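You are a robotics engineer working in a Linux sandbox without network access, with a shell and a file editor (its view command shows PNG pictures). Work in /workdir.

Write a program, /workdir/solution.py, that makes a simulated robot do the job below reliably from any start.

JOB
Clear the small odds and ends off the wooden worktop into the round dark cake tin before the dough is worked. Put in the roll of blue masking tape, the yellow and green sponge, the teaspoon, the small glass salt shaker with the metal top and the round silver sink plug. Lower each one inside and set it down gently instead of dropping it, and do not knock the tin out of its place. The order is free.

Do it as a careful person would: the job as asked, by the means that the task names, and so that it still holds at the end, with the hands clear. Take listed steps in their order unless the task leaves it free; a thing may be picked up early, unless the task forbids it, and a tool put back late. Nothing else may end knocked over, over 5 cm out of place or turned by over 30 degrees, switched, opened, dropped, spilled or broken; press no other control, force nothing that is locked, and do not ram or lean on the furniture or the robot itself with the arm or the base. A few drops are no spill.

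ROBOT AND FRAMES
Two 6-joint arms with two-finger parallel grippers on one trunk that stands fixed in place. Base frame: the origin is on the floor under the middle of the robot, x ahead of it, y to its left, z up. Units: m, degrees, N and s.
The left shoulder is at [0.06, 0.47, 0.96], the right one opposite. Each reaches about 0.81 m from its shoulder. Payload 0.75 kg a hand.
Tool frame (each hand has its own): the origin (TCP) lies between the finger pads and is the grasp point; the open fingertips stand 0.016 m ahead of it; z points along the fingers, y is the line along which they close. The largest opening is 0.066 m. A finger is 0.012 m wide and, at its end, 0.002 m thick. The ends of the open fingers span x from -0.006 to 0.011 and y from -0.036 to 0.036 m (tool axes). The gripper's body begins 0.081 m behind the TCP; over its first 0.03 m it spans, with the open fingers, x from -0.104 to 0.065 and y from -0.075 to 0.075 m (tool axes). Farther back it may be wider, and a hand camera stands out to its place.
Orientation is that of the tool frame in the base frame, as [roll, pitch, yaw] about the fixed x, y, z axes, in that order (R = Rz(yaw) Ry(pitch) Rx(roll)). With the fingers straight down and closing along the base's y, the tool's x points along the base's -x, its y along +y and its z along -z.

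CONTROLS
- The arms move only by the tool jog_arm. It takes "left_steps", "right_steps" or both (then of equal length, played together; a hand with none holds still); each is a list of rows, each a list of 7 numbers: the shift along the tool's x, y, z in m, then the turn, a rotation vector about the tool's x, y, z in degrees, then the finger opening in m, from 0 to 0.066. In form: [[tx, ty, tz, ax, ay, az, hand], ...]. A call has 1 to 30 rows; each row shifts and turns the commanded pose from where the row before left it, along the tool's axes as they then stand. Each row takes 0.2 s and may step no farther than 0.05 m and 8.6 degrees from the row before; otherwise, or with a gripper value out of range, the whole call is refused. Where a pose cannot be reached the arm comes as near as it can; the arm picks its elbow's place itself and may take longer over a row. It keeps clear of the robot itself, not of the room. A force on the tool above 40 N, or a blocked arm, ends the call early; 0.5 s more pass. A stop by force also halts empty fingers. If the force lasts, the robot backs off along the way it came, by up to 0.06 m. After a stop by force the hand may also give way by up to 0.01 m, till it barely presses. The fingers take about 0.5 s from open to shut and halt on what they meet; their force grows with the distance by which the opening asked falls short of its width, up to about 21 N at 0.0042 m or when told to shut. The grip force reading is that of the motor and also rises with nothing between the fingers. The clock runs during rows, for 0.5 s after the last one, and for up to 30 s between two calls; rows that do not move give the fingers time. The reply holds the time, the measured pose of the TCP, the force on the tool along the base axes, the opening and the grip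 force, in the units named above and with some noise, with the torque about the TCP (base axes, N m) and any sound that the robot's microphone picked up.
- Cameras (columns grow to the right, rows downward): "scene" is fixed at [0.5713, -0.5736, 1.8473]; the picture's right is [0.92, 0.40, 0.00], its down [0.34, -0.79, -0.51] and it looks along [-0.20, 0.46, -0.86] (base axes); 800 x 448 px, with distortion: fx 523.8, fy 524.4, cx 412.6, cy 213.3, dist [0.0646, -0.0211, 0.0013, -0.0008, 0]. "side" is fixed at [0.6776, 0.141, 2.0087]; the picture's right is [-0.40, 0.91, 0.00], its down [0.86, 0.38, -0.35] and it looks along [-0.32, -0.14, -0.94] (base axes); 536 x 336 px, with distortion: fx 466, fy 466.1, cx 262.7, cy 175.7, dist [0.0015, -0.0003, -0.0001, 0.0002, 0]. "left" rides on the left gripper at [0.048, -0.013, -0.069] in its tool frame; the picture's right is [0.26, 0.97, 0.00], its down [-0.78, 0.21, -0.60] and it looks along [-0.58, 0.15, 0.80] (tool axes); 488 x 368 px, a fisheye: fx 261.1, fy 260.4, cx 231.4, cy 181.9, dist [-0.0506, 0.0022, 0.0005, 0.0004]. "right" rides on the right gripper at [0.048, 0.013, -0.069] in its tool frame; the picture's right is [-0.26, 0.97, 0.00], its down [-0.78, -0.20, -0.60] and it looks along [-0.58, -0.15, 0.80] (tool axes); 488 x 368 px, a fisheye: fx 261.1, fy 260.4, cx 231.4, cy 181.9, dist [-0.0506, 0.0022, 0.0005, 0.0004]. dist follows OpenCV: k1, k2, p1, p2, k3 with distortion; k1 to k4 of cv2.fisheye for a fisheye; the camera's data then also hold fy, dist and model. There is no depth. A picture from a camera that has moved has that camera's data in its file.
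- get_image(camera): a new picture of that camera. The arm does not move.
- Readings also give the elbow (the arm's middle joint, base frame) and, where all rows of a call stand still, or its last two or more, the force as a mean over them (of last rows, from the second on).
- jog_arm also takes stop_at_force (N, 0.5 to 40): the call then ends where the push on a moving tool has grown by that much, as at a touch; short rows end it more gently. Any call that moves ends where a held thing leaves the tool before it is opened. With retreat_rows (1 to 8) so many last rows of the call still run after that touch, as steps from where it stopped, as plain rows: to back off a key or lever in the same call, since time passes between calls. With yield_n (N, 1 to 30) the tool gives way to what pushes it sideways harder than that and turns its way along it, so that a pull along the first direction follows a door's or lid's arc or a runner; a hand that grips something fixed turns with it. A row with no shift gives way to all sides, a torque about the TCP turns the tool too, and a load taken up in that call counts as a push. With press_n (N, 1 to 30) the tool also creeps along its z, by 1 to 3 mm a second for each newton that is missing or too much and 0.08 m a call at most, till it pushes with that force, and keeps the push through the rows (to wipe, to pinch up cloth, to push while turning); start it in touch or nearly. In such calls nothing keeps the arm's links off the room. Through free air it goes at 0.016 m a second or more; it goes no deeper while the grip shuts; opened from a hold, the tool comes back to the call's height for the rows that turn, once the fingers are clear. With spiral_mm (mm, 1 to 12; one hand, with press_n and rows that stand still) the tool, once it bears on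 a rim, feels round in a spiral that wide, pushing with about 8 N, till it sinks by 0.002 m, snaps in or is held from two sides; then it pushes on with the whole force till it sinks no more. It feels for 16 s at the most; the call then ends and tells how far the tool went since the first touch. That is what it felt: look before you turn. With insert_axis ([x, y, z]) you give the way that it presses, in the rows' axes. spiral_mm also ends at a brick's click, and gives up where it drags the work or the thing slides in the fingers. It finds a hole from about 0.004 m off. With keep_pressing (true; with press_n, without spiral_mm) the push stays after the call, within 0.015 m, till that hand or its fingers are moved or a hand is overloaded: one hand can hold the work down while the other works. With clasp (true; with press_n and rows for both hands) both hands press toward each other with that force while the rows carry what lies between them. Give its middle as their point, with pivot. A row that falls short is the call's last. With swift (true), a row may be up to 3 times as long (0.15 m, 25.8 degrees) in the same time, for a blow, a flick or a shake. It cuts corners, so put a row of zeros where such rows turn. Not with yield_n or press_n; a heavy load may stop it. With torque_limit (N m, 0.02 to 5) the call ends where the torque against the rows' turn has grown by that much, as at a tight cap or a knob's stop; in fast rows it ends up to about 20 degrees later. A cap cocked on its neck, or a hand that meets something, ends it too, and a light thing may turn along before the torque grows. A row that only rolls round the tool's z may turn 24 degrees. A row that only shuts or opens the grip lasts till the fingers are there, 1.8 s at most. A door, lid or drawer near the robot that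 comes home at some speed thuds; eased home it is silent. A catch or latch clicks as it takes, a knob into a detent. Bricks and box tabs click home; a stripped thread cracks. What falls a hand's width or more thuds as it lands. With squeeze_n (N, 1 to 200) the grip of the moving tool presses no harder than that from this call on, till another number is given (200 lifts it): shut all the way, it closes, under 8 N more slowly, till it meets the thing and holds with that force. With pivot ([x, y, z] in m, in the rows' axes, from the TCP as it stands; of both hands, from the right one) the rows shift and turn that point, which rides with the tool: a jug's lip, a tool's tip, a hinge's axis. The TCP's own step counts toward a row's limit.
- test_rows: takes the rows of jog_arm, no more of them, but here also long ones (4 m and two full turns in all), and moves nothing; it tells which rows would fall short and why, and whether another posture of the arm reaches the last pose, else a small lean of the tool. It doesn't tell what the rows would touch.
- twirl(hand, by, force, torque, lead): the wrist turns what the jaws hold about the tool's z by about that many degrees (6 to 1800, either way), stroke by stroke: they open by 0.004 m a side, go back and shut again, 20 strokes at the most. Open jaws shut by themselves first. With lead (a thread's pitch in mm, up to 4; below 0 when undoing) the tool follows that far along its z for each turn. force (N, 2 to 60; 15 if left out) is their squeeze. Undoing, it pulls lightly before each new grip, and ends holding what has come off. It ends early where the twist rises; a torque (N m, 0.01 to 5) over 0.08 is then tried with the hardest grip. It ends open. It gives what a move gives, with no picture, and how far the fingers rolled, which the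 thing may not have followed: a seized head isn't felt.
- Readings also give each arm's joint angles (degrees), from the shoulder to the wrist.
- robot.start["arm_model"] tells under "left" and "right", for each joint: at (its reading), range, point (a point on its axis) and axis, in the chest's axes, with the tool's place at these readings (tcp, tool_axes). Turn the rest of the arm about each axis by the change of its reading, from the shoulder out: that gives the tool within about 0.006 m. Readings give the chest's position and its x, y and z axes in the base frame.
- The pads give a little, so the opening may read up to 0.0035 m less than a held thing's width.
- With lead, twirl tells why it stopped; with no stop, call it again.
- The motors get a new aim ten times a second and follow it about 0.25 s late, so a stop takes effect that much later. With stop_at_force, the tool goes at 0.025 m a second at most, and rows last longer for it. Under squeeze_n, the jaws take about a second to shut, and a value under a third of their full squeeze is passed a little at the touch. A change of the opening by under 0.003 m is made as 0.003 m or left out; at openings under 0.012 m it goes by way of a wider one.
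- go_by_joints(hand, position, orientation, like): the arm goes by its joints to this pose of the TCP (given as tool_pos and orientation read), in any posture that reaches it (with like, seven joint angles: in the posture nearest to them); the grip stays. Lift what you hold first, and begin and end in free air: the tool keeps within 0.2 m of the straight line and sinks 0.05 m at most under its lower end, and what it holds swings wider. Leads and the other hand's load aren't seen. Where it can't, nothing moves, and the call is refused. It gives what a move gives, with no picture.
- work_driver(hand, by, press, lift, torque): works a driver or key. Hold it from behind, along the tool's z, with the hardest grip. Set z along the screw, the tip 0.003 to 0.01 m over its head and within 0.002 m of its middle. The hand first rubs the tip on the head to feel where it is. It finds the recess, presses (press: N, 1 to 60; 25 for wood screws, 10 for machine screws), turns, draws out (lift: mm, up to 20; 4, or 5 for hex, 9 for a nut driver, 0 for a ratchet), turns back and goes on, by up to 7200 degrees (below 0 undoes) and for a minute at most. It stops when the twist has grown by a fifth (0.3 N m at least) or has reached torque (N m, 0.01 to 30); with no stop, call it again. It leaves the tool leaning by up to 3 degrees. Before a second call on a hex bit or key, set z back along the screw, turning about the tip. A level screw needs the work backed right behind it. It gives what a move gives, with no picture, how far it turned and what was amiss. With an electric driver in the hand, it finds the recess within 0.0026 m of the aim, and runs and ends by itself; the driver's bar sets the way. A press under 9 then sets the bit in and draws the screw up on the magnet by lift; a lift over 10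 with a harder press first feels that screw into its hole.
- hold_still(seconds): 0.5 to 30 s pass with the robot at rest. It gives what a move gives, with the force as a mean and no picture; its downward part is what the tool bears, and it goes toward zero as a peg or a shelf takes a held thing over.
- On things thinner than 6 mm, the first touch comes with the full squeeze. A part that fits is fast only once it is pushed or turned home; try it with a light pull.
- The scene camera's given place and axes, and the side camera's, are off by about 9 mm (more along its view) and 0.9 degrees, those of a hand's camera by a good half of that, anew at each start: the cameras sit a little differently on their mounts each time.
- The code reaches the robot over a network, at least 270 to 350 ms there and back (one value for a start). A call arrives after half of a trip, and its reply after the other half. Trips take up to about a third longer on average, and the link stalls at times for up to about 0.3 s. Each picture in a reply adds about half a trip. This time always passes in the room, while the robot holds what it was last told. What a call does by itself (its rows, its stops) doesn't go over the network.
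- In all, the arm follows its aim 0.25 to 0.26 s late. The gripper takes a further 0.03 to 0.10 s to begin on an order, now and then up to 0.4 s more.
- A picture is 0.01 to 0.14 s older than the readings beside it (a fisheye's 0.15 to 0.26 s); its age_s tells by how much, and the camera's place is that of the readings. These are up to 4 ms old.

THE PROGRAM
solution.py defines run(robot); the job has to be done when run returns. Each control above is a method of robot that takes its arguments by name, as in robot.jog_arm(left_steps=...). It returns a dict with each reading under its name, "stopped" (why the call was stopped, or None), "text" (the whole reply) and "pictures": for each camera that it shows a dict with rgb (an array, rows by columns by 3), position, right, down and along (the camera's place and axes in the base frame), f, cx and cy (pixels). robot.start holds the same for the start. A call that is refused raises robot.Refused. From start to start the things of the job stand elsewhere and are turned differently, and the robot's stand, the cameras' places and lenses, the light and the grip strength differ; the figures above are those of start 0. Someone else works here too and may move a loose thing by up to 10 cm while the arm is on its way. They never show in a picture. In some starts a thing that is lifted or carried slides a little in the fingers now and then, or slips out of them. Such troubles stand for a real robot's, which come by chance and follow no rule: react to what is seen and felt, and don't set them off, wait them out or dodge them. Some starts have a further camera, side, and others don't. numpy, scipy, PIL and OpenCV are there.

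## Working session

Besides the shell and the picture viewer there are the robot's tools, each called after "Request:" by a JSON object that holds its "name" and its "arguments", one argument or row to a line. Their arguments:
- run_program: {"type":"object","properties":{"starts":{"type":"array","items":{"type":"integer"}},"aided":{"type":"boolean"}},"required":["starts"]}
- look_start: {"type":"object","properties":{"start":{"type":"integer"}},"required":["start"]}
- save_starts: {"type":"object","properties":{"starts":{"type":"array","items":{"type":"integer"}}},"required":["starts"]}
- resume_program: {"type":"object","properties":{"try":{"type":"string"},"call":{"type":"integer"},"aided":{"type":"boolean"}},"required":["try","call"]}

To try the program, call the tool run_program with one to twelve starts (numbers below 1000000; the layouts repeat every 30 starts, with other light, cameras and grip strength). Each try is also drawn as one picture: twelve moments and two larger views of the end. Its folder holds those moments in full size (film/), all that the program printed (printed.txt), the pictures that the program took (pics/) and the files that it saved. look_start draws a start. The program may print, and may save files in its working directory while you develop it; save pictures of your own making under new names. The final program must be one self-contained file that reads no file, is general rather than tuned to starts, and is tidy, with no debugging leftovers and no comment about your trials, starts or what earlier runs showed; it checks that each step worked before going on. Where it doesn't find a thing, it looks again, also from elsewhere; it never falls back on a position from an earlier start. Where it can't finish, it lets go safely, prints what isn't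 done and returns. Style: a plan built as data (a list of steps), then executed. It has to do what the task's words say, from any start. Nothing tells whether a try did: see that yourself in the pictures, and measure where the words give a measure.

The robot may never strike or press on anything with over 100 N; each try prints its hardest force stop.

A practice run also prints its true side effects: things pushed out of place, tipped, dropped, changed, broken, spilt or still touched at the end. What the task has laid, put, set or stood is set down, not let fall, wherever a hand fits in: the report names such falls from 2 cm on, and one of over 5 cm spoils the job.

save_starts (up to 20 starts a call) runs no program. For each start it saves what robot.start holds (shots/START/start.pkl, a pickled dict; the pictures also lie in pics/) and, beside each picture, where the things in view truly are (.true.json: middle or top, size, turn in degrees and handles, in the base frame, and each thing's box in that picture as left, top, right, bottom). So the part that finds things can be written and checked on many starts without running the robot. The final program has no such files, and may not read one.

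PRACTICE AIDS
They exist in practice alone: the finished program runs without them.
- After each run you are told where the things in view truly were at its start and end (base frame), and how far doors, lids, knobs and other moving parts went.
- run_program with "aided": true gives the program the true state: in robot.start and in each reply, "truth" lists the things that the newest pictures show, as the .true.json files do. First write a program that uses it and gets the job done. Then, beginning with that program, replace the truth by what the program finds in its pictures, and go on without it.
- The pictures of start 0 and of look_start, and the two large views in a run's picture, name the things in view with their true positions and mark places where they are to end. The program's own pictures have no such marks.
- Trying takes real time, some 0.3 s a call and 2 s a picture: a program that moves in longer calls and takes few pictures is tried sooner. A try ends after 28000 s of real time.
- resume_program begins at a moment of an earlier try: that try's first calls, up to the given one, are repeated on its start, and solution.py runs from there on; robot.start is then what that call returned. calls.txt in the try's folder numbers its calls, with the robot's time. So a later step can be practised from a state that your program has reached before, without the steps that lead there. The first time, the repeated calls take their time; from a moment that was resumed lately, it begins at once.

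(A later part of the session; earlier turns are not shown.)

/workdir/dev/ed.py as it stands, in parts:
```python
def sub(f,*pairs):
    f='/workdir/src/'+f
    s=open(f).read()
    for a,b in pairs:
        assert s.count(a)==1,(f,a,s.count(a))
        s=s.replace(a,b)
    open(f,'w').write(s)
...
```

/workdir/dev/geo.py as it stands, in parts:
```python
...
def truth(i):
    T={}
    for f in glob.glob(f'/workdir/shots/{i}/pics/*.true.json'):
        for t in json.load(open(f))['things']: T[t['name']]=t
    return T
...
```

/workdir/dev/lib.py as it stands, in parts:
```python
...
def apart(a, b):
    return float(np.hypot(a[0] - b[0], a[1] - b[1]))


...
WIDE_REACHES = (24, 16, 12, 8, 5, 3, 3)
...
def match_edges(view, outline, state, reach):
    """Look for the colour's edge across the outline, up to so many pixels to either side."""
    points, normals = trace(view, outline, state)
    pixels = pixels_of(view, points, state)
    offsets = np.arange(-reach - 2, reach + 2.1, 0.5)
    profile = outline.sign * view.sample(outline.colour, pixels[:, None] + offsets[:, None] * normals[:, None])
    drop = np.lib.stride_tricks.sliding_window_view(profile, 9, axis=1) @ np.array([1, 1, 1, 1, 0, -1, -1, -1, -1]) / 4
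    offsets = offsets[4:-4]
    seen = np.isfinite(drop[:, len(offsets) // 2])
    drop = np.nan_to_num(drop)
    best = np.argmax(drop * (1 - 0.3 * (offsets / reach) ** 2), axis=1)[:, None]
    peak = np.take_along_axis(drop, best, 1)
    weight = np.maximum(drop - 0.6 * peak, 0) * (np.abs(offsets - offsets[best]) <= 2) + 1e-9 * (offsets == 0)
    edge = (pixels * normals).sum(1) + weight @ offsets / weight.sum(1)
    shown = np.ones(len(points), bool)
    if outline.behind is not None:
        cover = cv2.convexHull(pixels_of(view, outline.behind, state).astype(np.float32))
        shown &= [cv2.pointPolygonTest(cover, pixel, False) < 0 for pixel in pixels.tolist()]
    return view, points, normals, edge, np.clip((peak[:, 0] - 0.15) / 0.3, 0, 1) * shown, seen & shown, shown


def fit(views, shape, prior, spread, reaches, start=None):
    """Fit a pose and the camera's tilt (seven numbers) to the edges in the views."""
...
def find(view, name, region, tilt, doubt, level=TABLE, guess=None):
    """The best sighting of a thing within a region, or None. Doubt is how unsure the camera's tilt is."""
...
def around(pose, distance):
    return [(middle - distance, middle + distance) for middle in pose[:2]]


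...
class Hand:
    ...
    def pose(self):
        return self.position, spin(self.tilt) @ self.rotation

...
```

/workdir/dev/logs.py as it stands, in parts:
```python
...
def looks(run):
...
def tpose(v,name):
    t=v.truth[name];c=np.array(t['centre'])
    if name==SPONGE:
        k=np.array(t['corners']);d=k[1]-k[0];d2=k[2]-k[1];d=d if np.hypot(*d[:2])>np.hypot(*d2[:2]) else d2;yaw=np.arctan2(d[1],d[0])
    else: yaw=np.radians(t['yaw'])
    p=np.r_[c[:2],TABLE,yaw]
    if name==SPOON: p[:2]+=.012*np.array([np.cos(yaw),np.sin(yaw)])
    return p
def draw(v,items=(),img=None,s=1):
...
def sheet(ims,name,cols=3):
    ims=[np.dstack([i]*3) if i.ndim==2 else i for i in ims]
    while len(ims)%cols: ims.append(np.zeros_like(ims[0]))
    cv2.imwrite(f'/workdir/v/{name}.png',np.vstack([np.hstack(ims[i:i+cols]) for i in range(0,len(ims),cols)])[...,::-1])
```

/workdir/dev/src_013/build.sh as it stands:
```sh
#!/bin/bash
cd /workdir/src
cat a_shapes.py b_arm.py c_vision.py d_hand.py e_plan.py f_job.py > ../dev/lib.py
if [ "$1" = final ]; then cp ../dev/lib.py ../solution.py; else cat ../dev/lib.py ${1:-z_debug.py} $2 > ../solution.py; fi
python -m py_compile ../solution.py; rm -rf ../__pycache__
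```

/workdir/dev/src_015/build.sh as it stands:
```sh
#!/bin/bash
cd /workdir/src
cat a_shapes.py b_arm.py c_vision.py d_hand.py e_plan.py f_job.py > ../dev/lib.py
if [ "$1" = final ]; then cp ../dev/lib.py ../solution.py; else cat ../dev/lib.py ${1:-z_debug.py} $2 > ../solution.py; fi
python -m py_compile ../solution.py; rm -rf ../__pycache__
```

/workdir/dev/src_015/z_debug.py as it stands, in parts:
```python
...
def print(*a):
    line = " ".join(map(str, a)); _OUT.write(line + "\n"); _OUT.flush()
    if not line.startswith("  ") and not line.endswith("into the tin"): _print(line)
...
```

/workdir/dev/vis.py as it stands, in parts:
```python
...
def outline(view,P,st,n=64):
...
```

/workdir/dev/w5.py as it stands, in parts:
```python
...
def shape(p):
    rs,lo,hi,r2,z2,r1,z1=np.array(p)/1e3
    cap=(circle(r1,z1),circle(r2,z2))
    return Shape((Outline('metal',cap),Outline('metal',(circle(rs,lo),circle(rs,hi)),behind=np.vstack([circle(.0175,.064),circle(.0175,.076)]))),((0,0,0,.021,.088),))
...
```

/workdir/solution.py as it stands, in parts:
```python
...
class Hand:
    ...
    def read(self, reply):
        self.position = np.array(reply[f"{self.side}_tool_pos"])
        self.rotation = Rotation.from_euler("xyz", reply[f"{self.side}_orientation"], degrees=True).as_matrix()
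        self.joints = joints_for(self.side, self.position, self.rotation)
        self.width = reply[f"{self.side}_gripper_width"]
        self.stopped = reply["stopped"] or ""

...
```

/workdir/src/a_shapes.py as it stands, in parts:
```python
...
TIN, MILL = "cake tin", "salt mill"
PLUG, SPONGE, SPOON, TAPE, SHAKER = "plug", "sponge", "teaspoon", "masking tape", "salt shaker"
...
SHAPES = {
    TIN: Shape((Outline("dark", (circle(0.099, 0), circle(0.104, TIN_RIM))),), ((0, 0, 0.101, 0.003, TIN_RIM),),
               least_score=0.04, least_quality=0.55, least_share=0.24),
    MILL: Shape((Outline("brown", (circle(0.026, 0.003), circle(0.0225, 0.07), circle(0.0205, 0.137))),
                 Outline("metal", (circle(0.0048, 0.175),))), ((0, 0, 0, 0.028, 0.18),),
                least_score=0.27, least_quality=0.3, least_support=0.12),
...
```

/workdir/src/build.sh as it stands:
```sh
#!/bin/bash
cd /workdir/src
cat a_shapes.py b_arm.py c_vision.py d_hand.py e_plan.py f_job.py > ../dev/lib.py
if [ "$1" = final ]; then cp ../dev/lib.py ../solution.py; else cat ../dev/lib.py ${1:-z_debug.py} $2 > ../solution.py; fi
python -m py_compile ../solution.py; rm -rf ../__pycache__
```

View /workdir/v/s9.png

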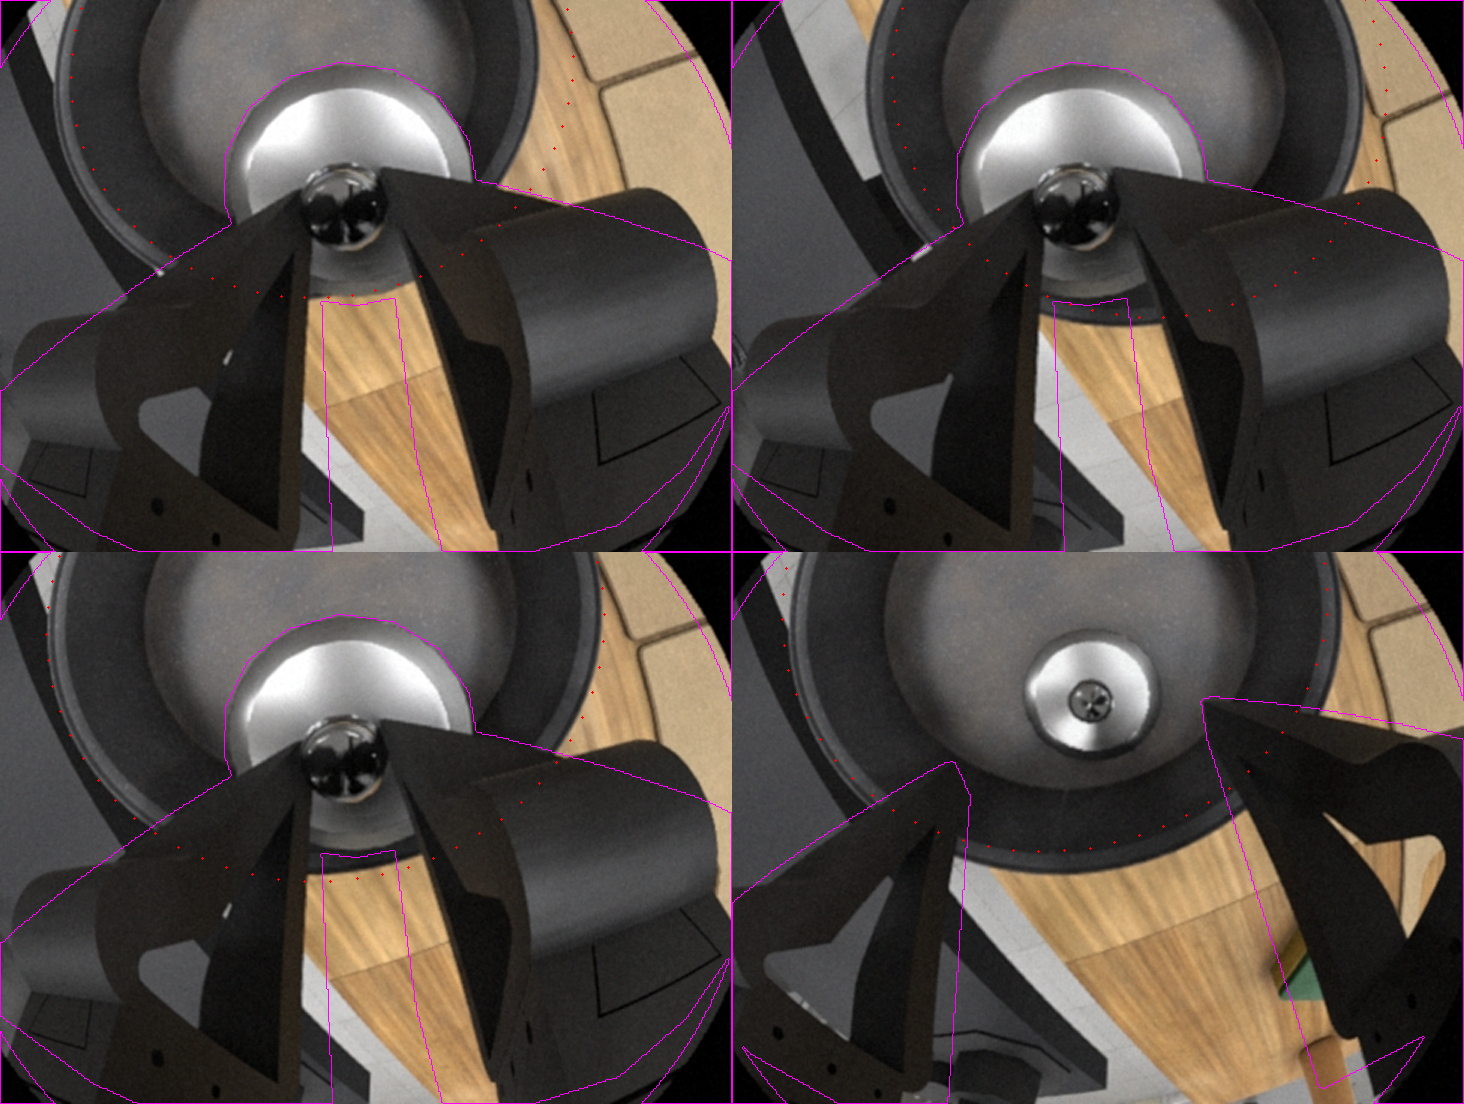

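```bash
cd /workdir; grep -v '^      \[' runs/016_start32/full.txt | cut -c1-200 | grep -B22 Setback | head -10; cd dev; cat > s9.py <<'EOF'
from logs import *
L=looks('016_start32')
ims=[]
for i,v in enumerate(L):
    t=v.truth.get(TIN)
    if v.side=='left' and v.load is not None and SPOON in v.packed and len(ims)<6:
        st=np.r_[v.poses[TIN],v.tilt]
        s=fit([v],SHAPES[TIN],st,np.array([.01,.01,.004,0,.02,.02,.01]),WIDE_REACHES)
        print(i,v.pivot.round(3),v.rot[:,2].round(2),t['centre'],s.pose.round(3),round(s.quality,2),round(s.share,2))
        ims.append(draw(v,[(SHAPES[TIN].outlines,np.r_[s.pose,s.tilt],(255,0,0))],s=1.2))
sheet(ims,'s9',3)
EOF
python s9.py
```

```text
   held off [-6. -6. -4.] tilt 3 w 4.7
   sight True ke tin [7 6] z0.3 [ 1.1 -2.9 -0.2] q0.27
  lowered -0.4 True xy [-1. -1.]
   placed ke tin [7 6] z0.3 t0 | plug [9 4] z4.3 t0 | sponge [ 5 10] z10.9 tNone | aspoon [5 4] z35.3 t11
   step lean -20 hold [0.0, 0.0, 0.069, 0.0, 0.0] room 72 from [0.375, 0.134, 0.9, 1.833] to [0.304, -0.018, 0.904, 1.833]
salt shaker: left hand, into the tin
   sight True shaker [0 4] z-1.9 [ 1.3 -2.8 -0.2] q0.95
   nb ke tin [7 6] z0.3 | shaker [0 4] z-1.9
   refine True shaker [0 7] z0.6 [ 2.9 -2.9 -0.2] q0.89
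   nb ke tin [7 6] z0.3 | shaker [0 7] z0.6
31 [ 0.303 -0.014  1.077] [ 0.05 -0.37 -0.93] [0.317, -0.084, 0.937] [ 0.32  -0.072  0.9   -0.   ] 0.51 0.19
32 [0.363 0.047 1.079] [ 0.05 -0.38 -0.92] [0.317, -0.084, 0.937] [ 0.322 -0.081  0.897  0.   ] 0.52 0.24
33 [0.325 0.068 1.077] [ 0.05 -0.37 -0.93] [0.317, -0.084, 0.937] [ 0.322 -0.075  0.9   -0.   ] 0.34 0.14
34 [ 3.510e-01 -1.000e-03  1.076e+00] [ 0.05 -0.37 -0.93] [0.317, -0.084, 0.937] [ 0.322 -0.078  0.898  0.   ] 0.39 0.16
45 [ 0.304 -0.024  1.079] [ 0.02 -0.37 -0.93] [0.317, -0.084, 0.937] [ 0.322 -0.074  0.901  0.   ] 0.58 0.24
46 [ 0.303 -0.015  1.061] [ 0.02 -0.37 -0.93] [0.317, -0.084, 0.937] [ 0.322 -0.074  0.901  0.   ] 0.51 0.22
```

View /workdir/v/s9.png

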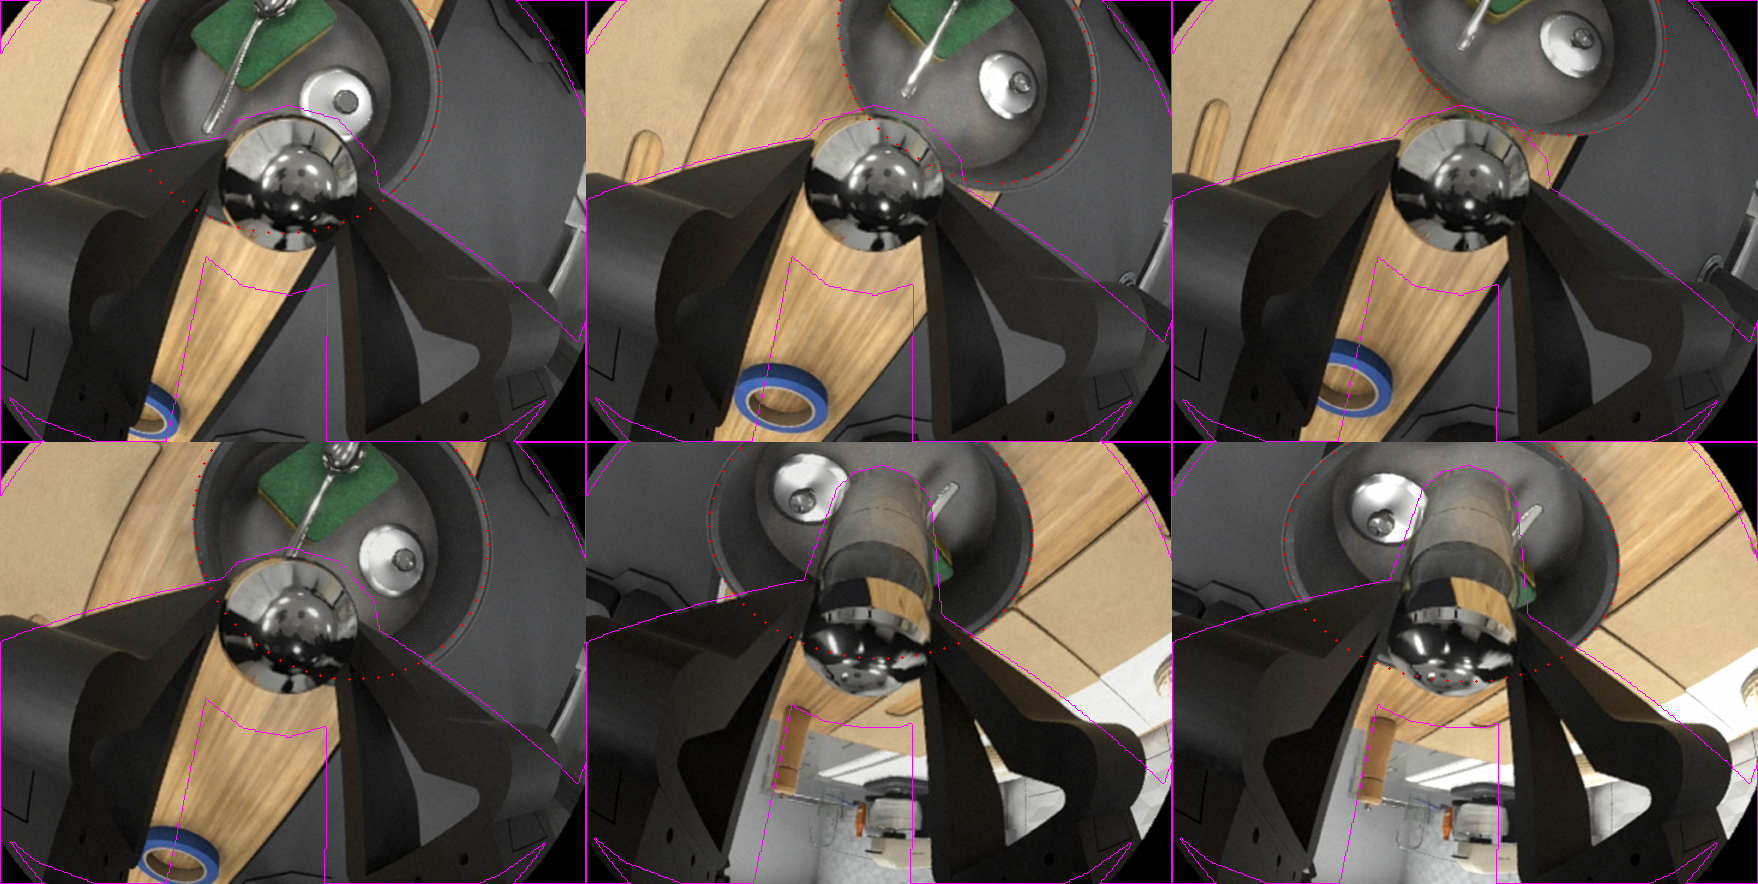

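```bash
cd /workdir/src; cp ../dev/lib.py ../dev/lib_old.py; cat > /tmp/e2.py <<'EOF'
from ed import *
sub('c_vision.py',
('''    seen = np.isfinite(drop[:, len(offsets) // 2])
''','''    seen = np.isfinite(drop[:, len(offsets) // 2])
    if outline.colour == "dark":
        # Against a dark background there is no edge to be seen.
        seen &= profile[:, profile.shape[1] // 2 + 6] < 0.6
'''))
EOF
PYTHONPATH=../dev python /tmp/e2.py && ./build.sh; cd ../dev; cat > s10.py <<'EOF'
from logs import *
import lib_old,os
runs=[os.path.basename(d) for d in sorted(glob.glob('/workdir/runs/01[456]_*'))][int(sys.argv[1])::2]
tot=np.zeros(4)
for run in runs:
    for i,v in enumerate(looks(run)):
        if v.load is None: continue
        t=tpose(v,TIN);k=v.poses[TIN];o=[]
        for m in (lib_old,lib):
            s=m.find(v,TIN,around(k,.13),v.tilt,.02,guess=k);o.append(s)
        tot+=[1,o[0] is not None,o[1] is not None,o[1] is not None and o[1].share>.22]
        d=lambda s:'-' if s is None else f'e{apart(s.pose,t)*1e3:.0f} q{s.quality:.2f} s{s.share:.2f}'
        if (o[0] is None)!=(o[1] is None) or o[1] is None or apart(o[0].pose,o[1].pose)>.002 or apart(o[1].pose,t)>.025: print(run,i,d(o[0]),'|',d(o[1]),flush=True)
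print(tot)
EOF
(python s10.py 0 > /tmp/a.txt & python s10.py 1 > /tmp/b.txt; wait; cat /tmp/a.txt /tmp/b.txt)
```

```text
014_start0 12 - | -
014_start0 14 - | -
014_start0 40 - | -
014_start0 41 - | -
014_start0 42 - | -
014_start0 53 - | -
014_start0 54 - | -
014_start0 55 - | -
014_start0 66 - | -
014_start0 67 - | -
014_start0 68 - | -
014_start0 89 - | -
014_start0 90 - | -
014_start0 91 - | -
014_start0 102 - | -
014_start0 103 - | -
014_start0 104 - | -
014_start0 125 - | -
014_start0 126 - | -
014_start0 127 - | -
014_start0 138 - | -
014_start0 139 - | -
014_start0 140 - | -
014_start0 151 - | -
014_start0 152 - | -
014_start0 153 - | -
014_start11 33 - | -
014_start11 34 - | -
014_start11 35 - | -
014_start11 56 - | -
014_start11 57 - | -
014_start11 58 - | -
014_start11 79 - | -
014_start11 80 - | -
014_start11 81 - | -
014_start11 92 - | -
014_start11 93 - | -
014_start11 94 - | -
014_start11 105 - | -
014_start11 106 - | -
014_start11 107 - | -
014_start11 122 - | -
014_start11 123 - | -
014_start11 124 - | -
014_start20 52 - | -
014_start20 53 - | -
014_start20 54 - | -
014_start27 41 - | -
014_start27 42 - | -
014_start27 43 - | -
014_start27 54 - | -
014_start27 55 - | -
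014_start27 57 - | -
014_start27 59 - | -
015_start0 12 - | -
015_start0 14 - | -
015_start0 38 - | -
015_start0 40 - | -
015_start17 30 - | -
015_start24 51 - | -
015_start24 53 - | -
015_start24 54 - | -
015_start24 55 - | -
015_start31 28 - | -
015_start31 31 - | -
015_start50 32 - | -
015_start50 43 - | -
016_start15 28 - | e15 q0.68 s0.16
016_start15 30 - | e3 q0.61 s0.15
016_start15 46 - | -
016_start15 48 - | -
016_start23 41 - | -
016_start23 43 - | -
016_start56 26 - | e9 q0.65 s0.16
016_start56 27 - | e3 q0.61 s0.15
016_start56 28 - | e2 q0.91 s0.22
016_start56 30 - | -
016_start56 34 - | -
016_start56 36 - | -
[263. 184. 189. 134.]
014_start10 42 - | -
014_start10 43 - | -
014_start21 28 - | -
014_start21 30 - | -
014_start26 42 - | -
014_start5 40 - | -
015_start11 18 - | e5 q0.72 s0.17
015_start11 55 - | -
015_start11 57 - | -
015_start11 59 - | -
015_start25 15 - | -
015_start25 29 - | e6 q0.59 s0.14
015_start25 30 - | e7 q0.59 s0.14
015_start25 31 - | -
015_start25 44 - | -
015_start25 46 - | -
015_start25 50 e26 q0.88 s0.22 | e26 q0.91 s0.22
015_start25 52 - | -
015_start25 53 - | e18 q0.62 s0.15
015_start25 54 e26 q0.78 s0.19 | e26 q0.78 s0.19
016_start16 30 - | e11 q0.77 s0.18
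016_start16 37 - | e15 q0.59 s0.14
016_start16 38 - | -
016_start32 18 - | e6 q0.86 s0.21
016_start32 20 - | e6 q0.75 s0.18
016_start32 31 - | e13 q0.80 s0.19
016_start32 32 - | e6 q0.98 s0.24
016_start32 33 - | e10 q0.60 s0.14
016_start32 34 - | e11 q0.80 s0.19
016_start32 46 - | e11 q0.89 s0.22
016_start37 45 - | -
016_start43 18 - | e6 q0.65 s0.16
[217. 187. 201. 151.]
```

```bash
cd /workdir/src; ./build.sh final; cd ..; python -m pyflakes solution.py 2>&1 | head; python - <<'EOF'
import re,ast
s=open('/workdir/solution.py').read()
t=ast.parse(s)
names=set()
for n in ast.walk(t):
    if isinstance(n,(ast.FunctionDef,ast.ClassDef)): names.add(n.name)
    if isinstance(n,ast.Name) and isinstance(n.ctx,ast.Store): names.add(n.id)
    if isinstance(n,ast.Attribute) and isinstance(n.ctx,ast.Store): names.add(n.attr)
    if isinstance(n,ast.arg): names.add(n.arg)
print('once:',[n for n in names if len(re.findall(r'\b'+n+r'\b',s))<2])
print('long:',[i+1 for i,l in enumerate(s.split('\n')) if len(l)>120])
print(len(s.split('\n')))
EOF
grep -n '#' solution.py; grep -n -B3 '^# ---' solution.py | grep -v '^--' | cut -c1-60 | head -50; grep -n 'truth\|open(' solution.py
```

```text
python3.13: No module named pyflakes
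once: []
long: []
1266
41:# ---------------------------------------------------------------- geometry
102:# ---------------------------------------------------------------- the things
191:    # The sponge is as wide as the open hand, so it is taken across a corner.
195:    # A canted hand reaches a spoon that lies close along the tin's wall.
203:# ---------------------------------------------------------------- arm and gripper
275:# ---------------------------------------------------------------- vision
386:        # Against a dark background there is no edge to be seen.
490:# ---------------------------------------------------------------- moving a hand
664:# ---------------------------------------------------------------- planning
912:# ---------------------------------------------------------------- the job
933:    # -- looking
1055:    # -- picking up
1111:            # Going back up would turn the shoulder's friction round, which is less exact than staying low.
1126:    # -- setting down
1231:    # -- the steps
38-        print(f"Setback: {setback}")
39-
40-
41:# -------------------------------------------------------
99-    return least
100-
101-
102:# ------------------------------------------------------
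200-}
201-
202-
203:# ------------------------------------------------------
272-    return np.radians([[0, 1.8 * load, -0.45 * level, 0,
273-
274-
275:# ------------------------------------------------------
487-    return origin - found.pose[:3], axes @ spin(found.ti
488-
489-
490:# ------------------------------------------------------
661-        return view
662-
663-
664:# ------------------------------------------------------
909-    return [step for name in ORDER for step in options[n
910-
911-
912:# ------------------------------------------------------
```

Request:
{"name": "run_program", "arguments": {
  "starts": [100,101,102,103,104,105,106,107,108,109,110,111],
  "aided": false
}}

```text
start 100: the program ran to its end; ended at 673 s after 251 calls; force stops 0; side effects: none; picture: runs/017_start100/film.png
truly, at the start (base frame, m): masking tape middle [0.377, 0.376, 0.912], turned -140.0 degrees; cake tin middle [0.433, -0.09, 0.937], turned -90.0 degrees; sponge middle [0.43, -0.284, 0.916]; teaspoon middle [0.407, 0.043, 0.907], turned 179.0 degrees; salt shaker middle [0.311, 0.238, 0.944], turned -21.0 degrees; plug middle [0.305, -0.402, 0.913], turned 68.0 degrees
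truly, at the end (base frame, m): masking tape middle [0.42, -0.112, 0.952], turned -76.0 degrees; cake tin middle [0.434, -0.097, 0.937], turned -93.0 degrees; sponge middle [0.4, -0.116, 0.92]; teaspoon middle [0.405, -0.103, 0.94], turned -76.0 degrees; salt shaker middle [0.457, -0.035, 0.948], turned -52.0 degrees; plug middle [0.485, -0.111, 0.917], turned 81.0 degrees; salt mill middle [0.45, -0.58, 0.99], turned -90.0 degrees; kitchen scale tare button middle [0.309, 0.705, 0.919], slid to -0.0 (shut 0.0, open 0.002); kitchen scale middle [0.395, 0.76, 0.909], turned -90.0 degrees; top tool unit drawer middle [0.512, 0.559, 0.77], slid to 0.0 (shut 0.0, open 0.475)
truly, parts that move: kitchen scale tare button slides from 0 (shut) to 2 (open) mm: -0 at the start, -0 to -0 on the way, -0 at the end; right pantry cupboard door turns from 0 (shut) to 108 (open) degrees: 0 at the start, 0 to 0 on the way, 0 at the end; left pantry cupboard door turns from 0 (shut) to 108 (open) degrees: 0 at the start, 0 to 0 on the way, 0 at the end; top tool unit drawer slides from 0 (shut) to 475 (open) mm: 0 at the start, 0 to 0 on the way, 0 at the end
plug: right hand, into the tin
sponge: right hand, into the tin
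teaspoon: left hand, into the tin
Setback: the left hand ended 38 mm short (held up)
teaspoon: left hand, to a handier place
teaspoon: right hand, into the tin
teaspoon: right hand, into the tin
salt shaker: left hand, to a handier place
salt shaker: right hand, into the tin
masking tape: left hand, to a handier place
masking tape: right hand, into the tin
All five things are in the tin.

start 101: the program ran to its end; ended at 405 s after 164 calls; force stops 0; side effects: masking tape was dropped, not set down; picture: runs/017_start101/film.png
truly, at the start (base frame, m): masking tape middle [0.426, 0.303, 0.912], turned 4.0 degrees; cake tin middle [0.374, -0.078, 0.937], turned -178.0 degrees; sponge middle [0.444, -0.477, 0.916]; teaspoon middle [0.476, 0.108, 0.907], turned -19.0 degrees; salt shaker middle [0.39, 0.205, 0.944], turned 176.0 degrees; plug middle [0.415, -0.323, 0.913], turned 156.0 degrees
truly, at the end (base frame, m): masking tape middle [0.338, -0.096, 0.947], turned -42.0 degrees; cake tin middle [0.374, -0.078, 0.937], turned -178.0 degrees; sponge middle [0.359, -0.117, 0.92]; teaspoon middle [0.35, -0.092, 0.936], turned -67.0 degrees; salt shaker middle [0.375, -0.016, 0.948], turned 145.0 degrees; plug middle [0.423, -0.065, 0.917], turned 171.0 degrees; salt mill middle [0.45, -0.58, 0.99], turned -90.0 degrees; kitchen scale tare button middle [0.309, 0.705, 0.919], slid to -0.0 (shut 0.0, open 0.002); kitchen scale middle [0.395, 0.76, 0.909], turned -90.0 degrees
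truly, parts that move: kitchen scale tare button slides from 0 (shut) to 2 (open) mm: -0 at the start, -0 to -0 on the way, -0 at the end
plug: right hand, into the tin
sponge: right hand, into the tin
teaspoon: left hand, into the tin
salt shaker: left hand, into the tin
masking tape: left hand, into the tin
All five things are in the tin.

start 102: the program ran to its end; ended at 452 s after 184 calls; force stops 0; side effects: none; picture: runs/017_start102/film.png
truly, at the start (base frame, m): masking tape middle [0.44, 0.416, 0.912], turned -65.0 degrees; cake tin middle [0.376, -0.079, 0.937], turned -70.0 degrees; sponge middle [0.471, -0.31, 0.916]; teaspoon middle [0.423, 0.154, 0.907], turned 77.0 degrees; salt shaker middle [0.312, 0.241, 0.944], turned -121.0 degrees; plug middle [0.319, -0.312, 0.913], turned 47.0 degrees
truly, at the end (base frame, m): masking tape middle [0.337, -0.079, 0.953], turned -118.0 degrees; cake tin middle [0.376, -0.079, 0.937], turned -70.0 degrees; sponge middle [0.343, -0.07, 0.92]; teaspoon middle [0.344, -0.085, 0.939], turned 87.0 degrees; salt shaker middle [0.436, -0.055, 0.948], turned -169.0 degrees; plug middle [0.41, -0.119, 0.917], turned 48.0 degrees; salt mill middle [0.45, -0.53, 0.99], turned -90.0 degrees; kitchen scale tare button middle [0.309, 0.755, 0.919], slid to -0.0 (shut 0.0, open 0.002); kitchen scale middle [0.395, 0.81, 0.909], turned -90.0 degrees
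truly, parts that move: kitchen scale tare button slides from 0 (shut) to 2 (open) mm: -0 at the start, -0 to -0 on the way, -0 at the end; right pantry cupboard door turns from 0 (shut) to 108 (open) degrees: 0 at the start, 0 to 0 on the way, 0 at the end; left pantry cupboard door turns from 0 (shut) to 108 (open) degrees: 0 at the start, 0 to 0 on the way, 0 at the end
plug: right hand, into the tin
sponge: right hand, into the tin
teaspoon: left hand, into the tin
salt shaker: left hand, to a handier place
salt shaker: right hand, into the tin
masking tape: left hand, into the tin
All five things are in the tin.

start 103: the program ran to its end; ended at 422 s after 169 calls; force stops 0; side effects: none; picture: runs/017_start103/film.png
truly, at the start (base frame, m): masking tape middle [0.426, 0.355, 0.912], turned 93.0 degrees; cake tin middle [0.384, -0.053, 0.937], turned 94.0 degrees; sponge middle [0.49, -0.24, 0.916]; teaspoon middle [0.383, 0.133, 0.907], turned 9.0 degrees; salt shaker middle [0.379, 0.208, 0.944], turned 83.0 degrees; plug middle [0.396, -0.255, 0.913], turned -51.0 degrees
truly, at the end (base frame, m): masking tape middle [0.368, -0.053, 0.948], turned 50.0 degrees; cake tin middle [0.384, -0.053, 0.937], turned 94.0 degrees; sponge middle [0.344, -0.066, 0.92]; teaspoon middle [0.351, -0.053, 0.938], turned -84.0 degrees; salt shaker middle [0.432, -0.092, 0.948], turned 53.0 degrees; plug middle [0.414, -0.009, 0.917], turned -36.0 degrees; salt mill middle [0.45, -0.48, 0.99], turned -90.0 degrees; kitchen scale tare button middle [0.309, 0.805, 0.919], slid to -0.0 (shut 0.0, open 0.002); kitchen scale middle [0.395, 0.86, 0.909], turned -90.0 degrees
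truly, parts that move: kitchen scale tare button slides from 0 (shut) to 2 (open) mm: -0 at the start, -0 to -0 on the way, -0 at the end
plug: right hand, into the tin
sponge: right hand, into the tin
teaspoon: left hand, into the tin
salt shaker: left hand, into the tin
masking tape: left hand, into the tin
All five things are in the tin.

start 104: the program ran to its end; ended at 529 s after 216 calls; force stops 0; side effects: none; picture: runs/017_start104/film.png
truly, at the start (base frame, m): masking tape middle [0.399, 0.407, 0.912], turned 13.0 degrees; cake tin middle [0.455, -0.106, 0.937], turned -2.0 degrees; sponge middle [0.54, -0.29, 0.916]; teaspoon middle [0.504, 0.157, 0.907], turned -171.0 degrees; salt shaker middle [0.384, 0.107, 0.944], turned 2.0 degrees; plug middle [0.45, -0.335, 0.913], turned 67.0 degrees
truly, at the end (base frame, m): masking tape middle [0.397, -0.112, 0.938], turned -102.0 degrees; cake tin middle [0.434, -0.12, 0.937], turned -8.0 degrees; sponge middle [0.402, -0.162, 0.92]; teaspoon middle [0.433, -0.093, 0.911], turned -66.0 degrees; salt shaker middle [0.493, -0.141, 0.948], turned -73.0 degrees; plug middle [0.469, -0.084, 0.917], turned 90.0 degrees; salt mill middle [0.5, -0.53, 0.99], turned -90.0 degrees; kitchen scale middle [0.445, 0.81, 0.909], turned -90.0 degrees
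truly, parts that move: kitchen scale tare button slides from 0 (shut) to 2 (open) mm: -0 at the start, -0 to -0 on the way, -0 at the end; top tool unit drawer slides from 0 (shut) to 475 (open) mm: 0 at the start, 0 to 0 on the way, 0 at the end
plug: right hand, into the tin
sponge: right hand, into the tin
teaspoon: left hand, to a handier place
teaspoon: left hand, into the tin
salt shaker: right hand, into the tin
masking tape: left hand, into the tin
Setback: the load has left the left hand
masking tape: left hand, into the tin
All five things are in the tin.

start 105: the program ran to its end; ended at 441 s after 186 calls; force stops 0; side effects: none; picture: runs/017_start105/film.png
truly, at the start (base frame, m): masking tape middle [0.459, 0.277, 0.912], turned 86.0 degrees; cake tin middle [0.375, -0.042, 0.937], turned -112.0 degrees; sponge middle [0.458, -0.309, 0.916]; teaspoon middle [0.44, 0.162, 0.907], turned 158.0 degrees; salt shaker middle [0.294, 0.245, 0.944], turned 146.0 degrees; plug middle [0.343, -0.286, 0.913], turned -16.0 degrees
truly, at the end (base frame, m): masking tape middle [0.363, -0.044, 0.944], turned 39.0 degrees; cake tin middle [0.375, -0.042, 0.937], turned -112.0 degrees; sponge middle [0.339, -0.013, 0.92]; teaspoon middle [0.344, -0.036, 0.938], turned 56.0 degrees; salt shaker middle [0.394, -0.111, 0.948], turned 131.0 degrees; plug middle [0.428, -0.031, 0.917], turned 14.0 degrees; salt mill middle [0.45, -0.53, 0.99], turned -90.0 degrees; kitchen scale tare button middle [0.309, 0.755, 0.919], slid to -0.0 (shut 0.0, open 0.002); kitchen scale middle [0.395, 0.81, 0.909], turned -90.0 degrees
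truly, parts that move: kitchen scale tare button slides from 0 (shut) to 2 (open) mm: -0 at the start, -0 to -0 on the way, -0 at the end; right pantry cupboard door turns from 0 (shut) to 108 (open) degrees: 0 at the start, 0 to 0 on the way, 0 at the end; left pantry cupboard door turns from 0 (shut) to 108 (open) degrees: 0 at the start, 0 to 0 on the way, 0 at the end
plug: right hand, into the tin
plug: right hand, into the tin
sponge: right hand, into the tin
teaspoon: left hand, into the tin
salt shaker: left hand, into the tin
masking tape: left hand, into the tin
masking tape: left hand, into the tin
masking tape: left hand, into the tin
All five things are in the tin.

start 106: the program ran to its end; ended at 623 s after 243 calls; force stops 0; side effects: none; picture: runs/017_start106/film.png
truly, at the start (base frame, m): masking tape middle [0.394, 0.374, 0.912], turned 102.0 degrees; cake tin middle [0.346, -0.029, 0.937], turned -6.0 degrees; sponge middle [0.434, -0.307, 0.916]; teaspoon middle [0.424, 0.22, 0.907], turned -96.0 degrees; salt shaker middle [0.251, 0.136, 0.944], turned -8.0 degrees; plug middle [0.267, -0.365, 0.913], turned -111.0 degrees
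truly, at the end (base frame, m): masking tape middle [0.347, -0.041, 0.951], turned 56.0 degrees; cake tin middle [0.346, -0.029, 0.937], turned -6.0 degrees; sponge middle [0.336, -0.064, 0.92]; teaspoon middle [0.33, -0.043, 0.939], turned -42.0 degrees; salt shaker middle [0.328, 0.033, 0.948], turned 46.0 degrees; plug middle [0.389, 0.003, 0.917], turned -83.0 degrees; salt mill middle [0.4, -0.53, 0.99], turned -90.0 degrees; kitchen scale tare button middle [0.259, 0.755, 0.919], slid to -0.0 (shut 0.0, open 0.002); kitchen scale middle [0.345, 0.81, 0.909], turned -90.0 degrees
truly, parts that move: kitchen scale tare button slides from 0 (shut) to 2 (open) mm: -0 at the start, -0 to -0 on the way, -0 at the end; top tool unit drawer slides from 0 (shut) to 475 (open) mm: 0 at the start, 0 to 0 on the way, 0 at the end; right pantry cupboard door turns from 0 (shut) to 108 (open) degrees: 0 at the start, 0 to 0 on the way, 0 at the end; left pantry cupboard door turns from 0 (shut) to 108 (open) degrees: 0 at the start, 0 to 0 on the way, 0 at the end
plug: right hand, into the tin
sponge: right hand, into the tin
teaspoon: left hand, into the tin
Setback: the load has left the left hand
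teaspoon: left hand, into the tin
salt shaker: left hand, into the tin
Setback: the load has left the left hand
salt shaker: left hand, into the tin
masking tape: left hand, into the tin
All five things are in the tin.

start 107: the program ran to its end; ended at 420 s after 167 calls; force stops 0; side effects: none; picture: runs/017_start107/film.png
truly, at the start (base frame, m): masking tape middle [0.296, 0.401, 0.912], turned -114.0 degrees; cake tin middle [0.335, -0.051, 0.937], turned 33.0 degrees; sponge middle [0.376, -0.383, 0.916]; teaspoon middle [0.338, 0.268, 0.907], turned 175.0 degrees; salt shaker middle [0.402, 0.164, 0.944], turned 78.0 degrees; plug middle [0.281, -0.259, 0.913], turned 136.0 degrees; salt mill middle [0.4, -0.53, 0.99], turned -90.0 degrees
truly, at the end (base frame, m): masking tape middle [0.318, -0.031, 0.953], turned -172.0 degrees; cake tin middle [0.335, -0.051, 0.937], turned 33.0 degrees; sponge middle [0.305, -0.024, 0.92]; teaspoon middle [0.304, -0.047, 0.939], turned 77.0 degrees; salt shaker middle [0.357, -0.107, 0.948], turned 64.0 degrees; plug middle [0.385, -0.038, 0.917], turned 136.0 degrees; salt mill middle [0.4, -0.53, 0.99], turned -90.0 degrees; kitchen scale tare button middle [0.259, 0.755, 0.919], slid to -0.0 (shut 0.0, open 0.002); kitchen scale middle [0.345, 0.81, 0.909], turned -90.0 degrees
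truly, parts that move: kitchen scale tare button slides from 0 (shut) to 2 (open) mm: -0 at the start, -0 to -0 on the way, -0 at the end; top tool unit drawer slides from 0 (shut) to 475 (open) mm: 0 at the start, 0 to 0 on the way, 0 at the end
plug: right hand, into the tin
sponge: right hand, into the tin
teaspoon: left hand, into the tin
salt shaker: left hand, into the tin
masking tape: left hand, into the tin
All five things are in the tin.

start 108: the program ran to its end; ended at 568 s after 200 calls; force stops 0; side effects: none; picture: runs/017_start108/film.png
truly, at the start (base frame, m): masking tape middle [0.447, 0.325, 0.912], turned 11.0 degrees; cake tin middle [0.39, -0.139, 0.937], turned 69.0 degrees; sponge middle [0.465, -0.352, 0.916]; teaspoon middle [0.417, 0.054, 0.907], turned 5.0 degrees; salt shaker middle [0.339, 0.254, 0.944], turned 163.0 degrees; plug middle [0.365, -0.463, 0.913], turned -147.0 degrees
truly, at the end (base frame, m): masking tape middle [0.372, -0.13, 0.951], turned -49.0 degrees; cake tin middle [0.39, -0.137, 0.937], turned 68.0 degrees; sponge middle [0.352, -0.147, 0.92]; teaspoon middle [0.376, -0.159, 0.939], turned 136.0 degrees; salt shaker middle [0.45, -0.156, 0.948], turned 85.0 degrees; plug middle [0.422, -0.095, 0.917], turned -104.0 degrees; salt mill middle [0.45, -0.58, 0.99], turned -90.0 degrees; kitchen scale tare button middle [0.309, 0.705, 0.919], slid to -0.0 (shut 0.0, open 0.002); kitchen scale middle [0.395, 0.76, 0.909], turned -90.0 degrees
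truly, parts that move: kitchen scale tare button slides from 0 (shut) to 2 (open) mm: -0 at the start, -0 to -0 on the way, -0 at the end; top tool unit drawer slides from 0 (shut) to 475 (open) mm: 0 at the start, 0 to 0 on the way, 0 at the end
plug: right hand, into the tin
sponge: right hand, into the tin
teaspoon: left hand, to a handier place
teaspoon: left hand, to a handier place
teaspoon: right hand, into the tin
salt shaker: left hand, to a handier place
salt shaker: right hand, into the tin
masking tape: left hand, into the tin
All five things are in the tin.

start 109: the program ran to its end; ended at 412 s after 164 calls; force stops 0; side effects: none; picture: runs/017_start109/film.png
truly, at the start (base frame, m): masking tape middle [0.447, 0.445, 0.912], turned 122.0 degrees; cake tin middle [0.38, -0.059, 0.937], turned -64.0 degrees; sponge middle [0.469, -0.32, 0.916]; teaspoon middle [0.376, 0.222, 0.907], turned -3.0 degrees; salt shaker middle [0.292, 0.126, 0.944], turned -121.0 degrees; plug middle [0.338, -0.297, 0.913], turned 147.0 degrees
truly, at the end (base frame, m): masking tape middle [0.37, -0.066, 0.95], turned 92.0 degrees; cake tin middle [0.38, -0.059, 0.937], turned -64.0 degrees; sponge middle [0.351, -0.077, 0.92]; teaspoon middle [0.365, -0.077, 0.939], turned 135.0 degrees; salt shaker middle [0.403, 0.002, 0.948], turned -121.0 degrees; plug middle [0.433, -0.071, 0.917], turned 163.0 degrees; salt mill middle [0.45, -0.53, 0.99], turned -90.0 degrees; kitchen scale tare button middle [0.309, 0.755, 0.919], slid to -0.0 (shut 0.0, open 0.002); kitchen scale middle [0.395, 0.81, 0.909], turned -90.0 degrees
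truly, parts that move: kitchen scale tare button slides from 0 (shut) to 2 (open) mm: -0 at the start, -0 to -0 on the way, -0 at the end; right pantry cupboard door turns from 0 (shut) to 108 (open) degrees: 0 at the start, 0 to 0 on the way, 0 at the end; left pantry cupboard door turns from 0 (shut) to 108 (open) degrees: 0 at the start, 0 to 0 on the way, 0 at the end
plug: right hand, into the tin
sponge: right hand, into the tin
teaspoon: left hand, into the tin
salt shaker: right hand, into the tin
masking tape: left hand, into the tin
All five things are in the tin.

start 110: the program ran to its end; ended at 487 s after 199 calls; force stops 0; side effects: none; picture: runs/017_start110/film.png
truly, at the start (base frame, m): masking tape middle [0.409, 0.276, 0.912], turned 151.0 degrees; cake tin middle [0.41, -0.139, 0.937], turned 174.0 degrees; sponge middle [0.434, -0.438, 0.916]; teaspoon middle [0.439, 0.039, 0.907], turned 23.0 degrees; salt shaker middle [0.331, 0.133, 0.944], turned -144.0 degrees; plug middle [0.312, -0.325, 0.913], turned -63.0 degrees; kitchen scale tare button middle [0.309, 0.705, 0.919], slid to -0.0 (shut 0.0, open 0.002); kitchen scale middle [0.395, 0.76, 0.909], turned -90.0 degrees
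truly, at the end (base frame, m): masking tape middle [0.373, -0.144, 0.952], turned -150.0 degrees; cake tin middle [0.41, -0.139, 0.937], turned 174.0 degrees; sponge middle [0.376, -0.13, 0.92]; teaspoon middle [0.378, -0.146, 0.939], turned 84.0 degrees; salt shaker middle [0.472, -0.116, 0.948], turned 163.0 degrees; plug middle [0.441, -0.181, 0.917], turned -63.0 degrees; salt mill middle [0.45, -0.58, 0.99], turned -90.0 degrees; kitchen scale tare button middle [0.309, 0.705, 0.919], slid to -0.0 (shut 0.0, open 0.002); kitchen scale middle [0.395, 0.76, 0.909], turned -90.0 degrees
truly, parts that move: kitchen scale tare button slides from 0 (shut) to 2 (open) mm: -0 at the start, -0 to -0 on the way, -0 at the end; right pantry cupboard door turns from 0 (shut) to 108 (open) degrees: 0 at the start, 0 to 0 on the way, 0 at the end
plug: right hand, into the tin
sponge: right hand, into the tin
teaspoon: left hand, to a handier place
teaspoon: right hand, into the tin
salt shaker: right hand, into the tin
masking tape: left hand, to a handier place
masking tape: right hand, into the tin
All five things are in the tin.

start 111: the program ran to its end; ended at 491 s after 202 calls; force stops 0; side effects: none; picture: runs/017_start111/film.png
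truly, at the start (base frame, m): masking tape middle [0.42, 0.406, 0.912], turned -96.0 degrees; cake tin middle [0.418, -0.036, 0.937], turned -178.0 degrees; sponge middle [0.473, -0.376, 0.916]; teaspoon middle [0.467, 0.15, 0.907], turned 36.0 degrees; salt shaker middle [0.307, 0.281, 0.944], turned 11.0 degrees; plug middle [0.365, -0.328, 0.913], turned -169.0 degrees
truly, at the end (base frame, m): masking tape middle [0.417, -0.006, 0.951], turned -152.0 degrees; cake tin middle [0.418, -0.036, 0.937], turned -178.0 degrees; sponge middle [0.409, -0.005, 0.92]; teaspoon middle [0.421, -0.003, 0.937], turned 153.0 degrees; salt shaker middle [0.414, -0.096, 0.948], turned -1.0 degrees; plug middle [0.468, -0.056, 0.917], turned -161.0 degrees; salt mill middle [0.45, -0.53, 0.99], turned -90.0 degrees; kitchen scale tare button middle [0.309, 0.755, 0.919], slid to -0.0 (shut 0.0, open 0.002); kitchen scale middle [0.395, 0.81, 0.909], turned -90.0 degrees
truly, parts that move: kitchen scale tare button slides from 0 (shut) to 2 (open) mm: -0 at the start, -0 to -0 on the way, -0 at the end; right pantry cupboard door turns from 0 (shut) to 108 (open) degrees: 0 at the start, 0 to 0 on the way, 0 at the end; left pantry cupboard door turns from 0 (shut) to 108 (open) degrees: 0 at the start, 0 to 0 on the way, 0 at the end; top tool unit drawer slides from 0 (shut) to 475 (open) mm: 0 at the start, 0 to 0 on the way, 0 at the end
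plug: right hand, into the tin
sponge: right hand, into the tin
teaspoon: left hand, into the tin
Setback: the load has left the left hand
teaspoon: left hand, into the tin
salt shaker: left hand, into the tin
masking tape: left hand, into the tin
masking tape: left hand, into the tin
masking tape: left hand, into the tin
All five things are in the tin.
```

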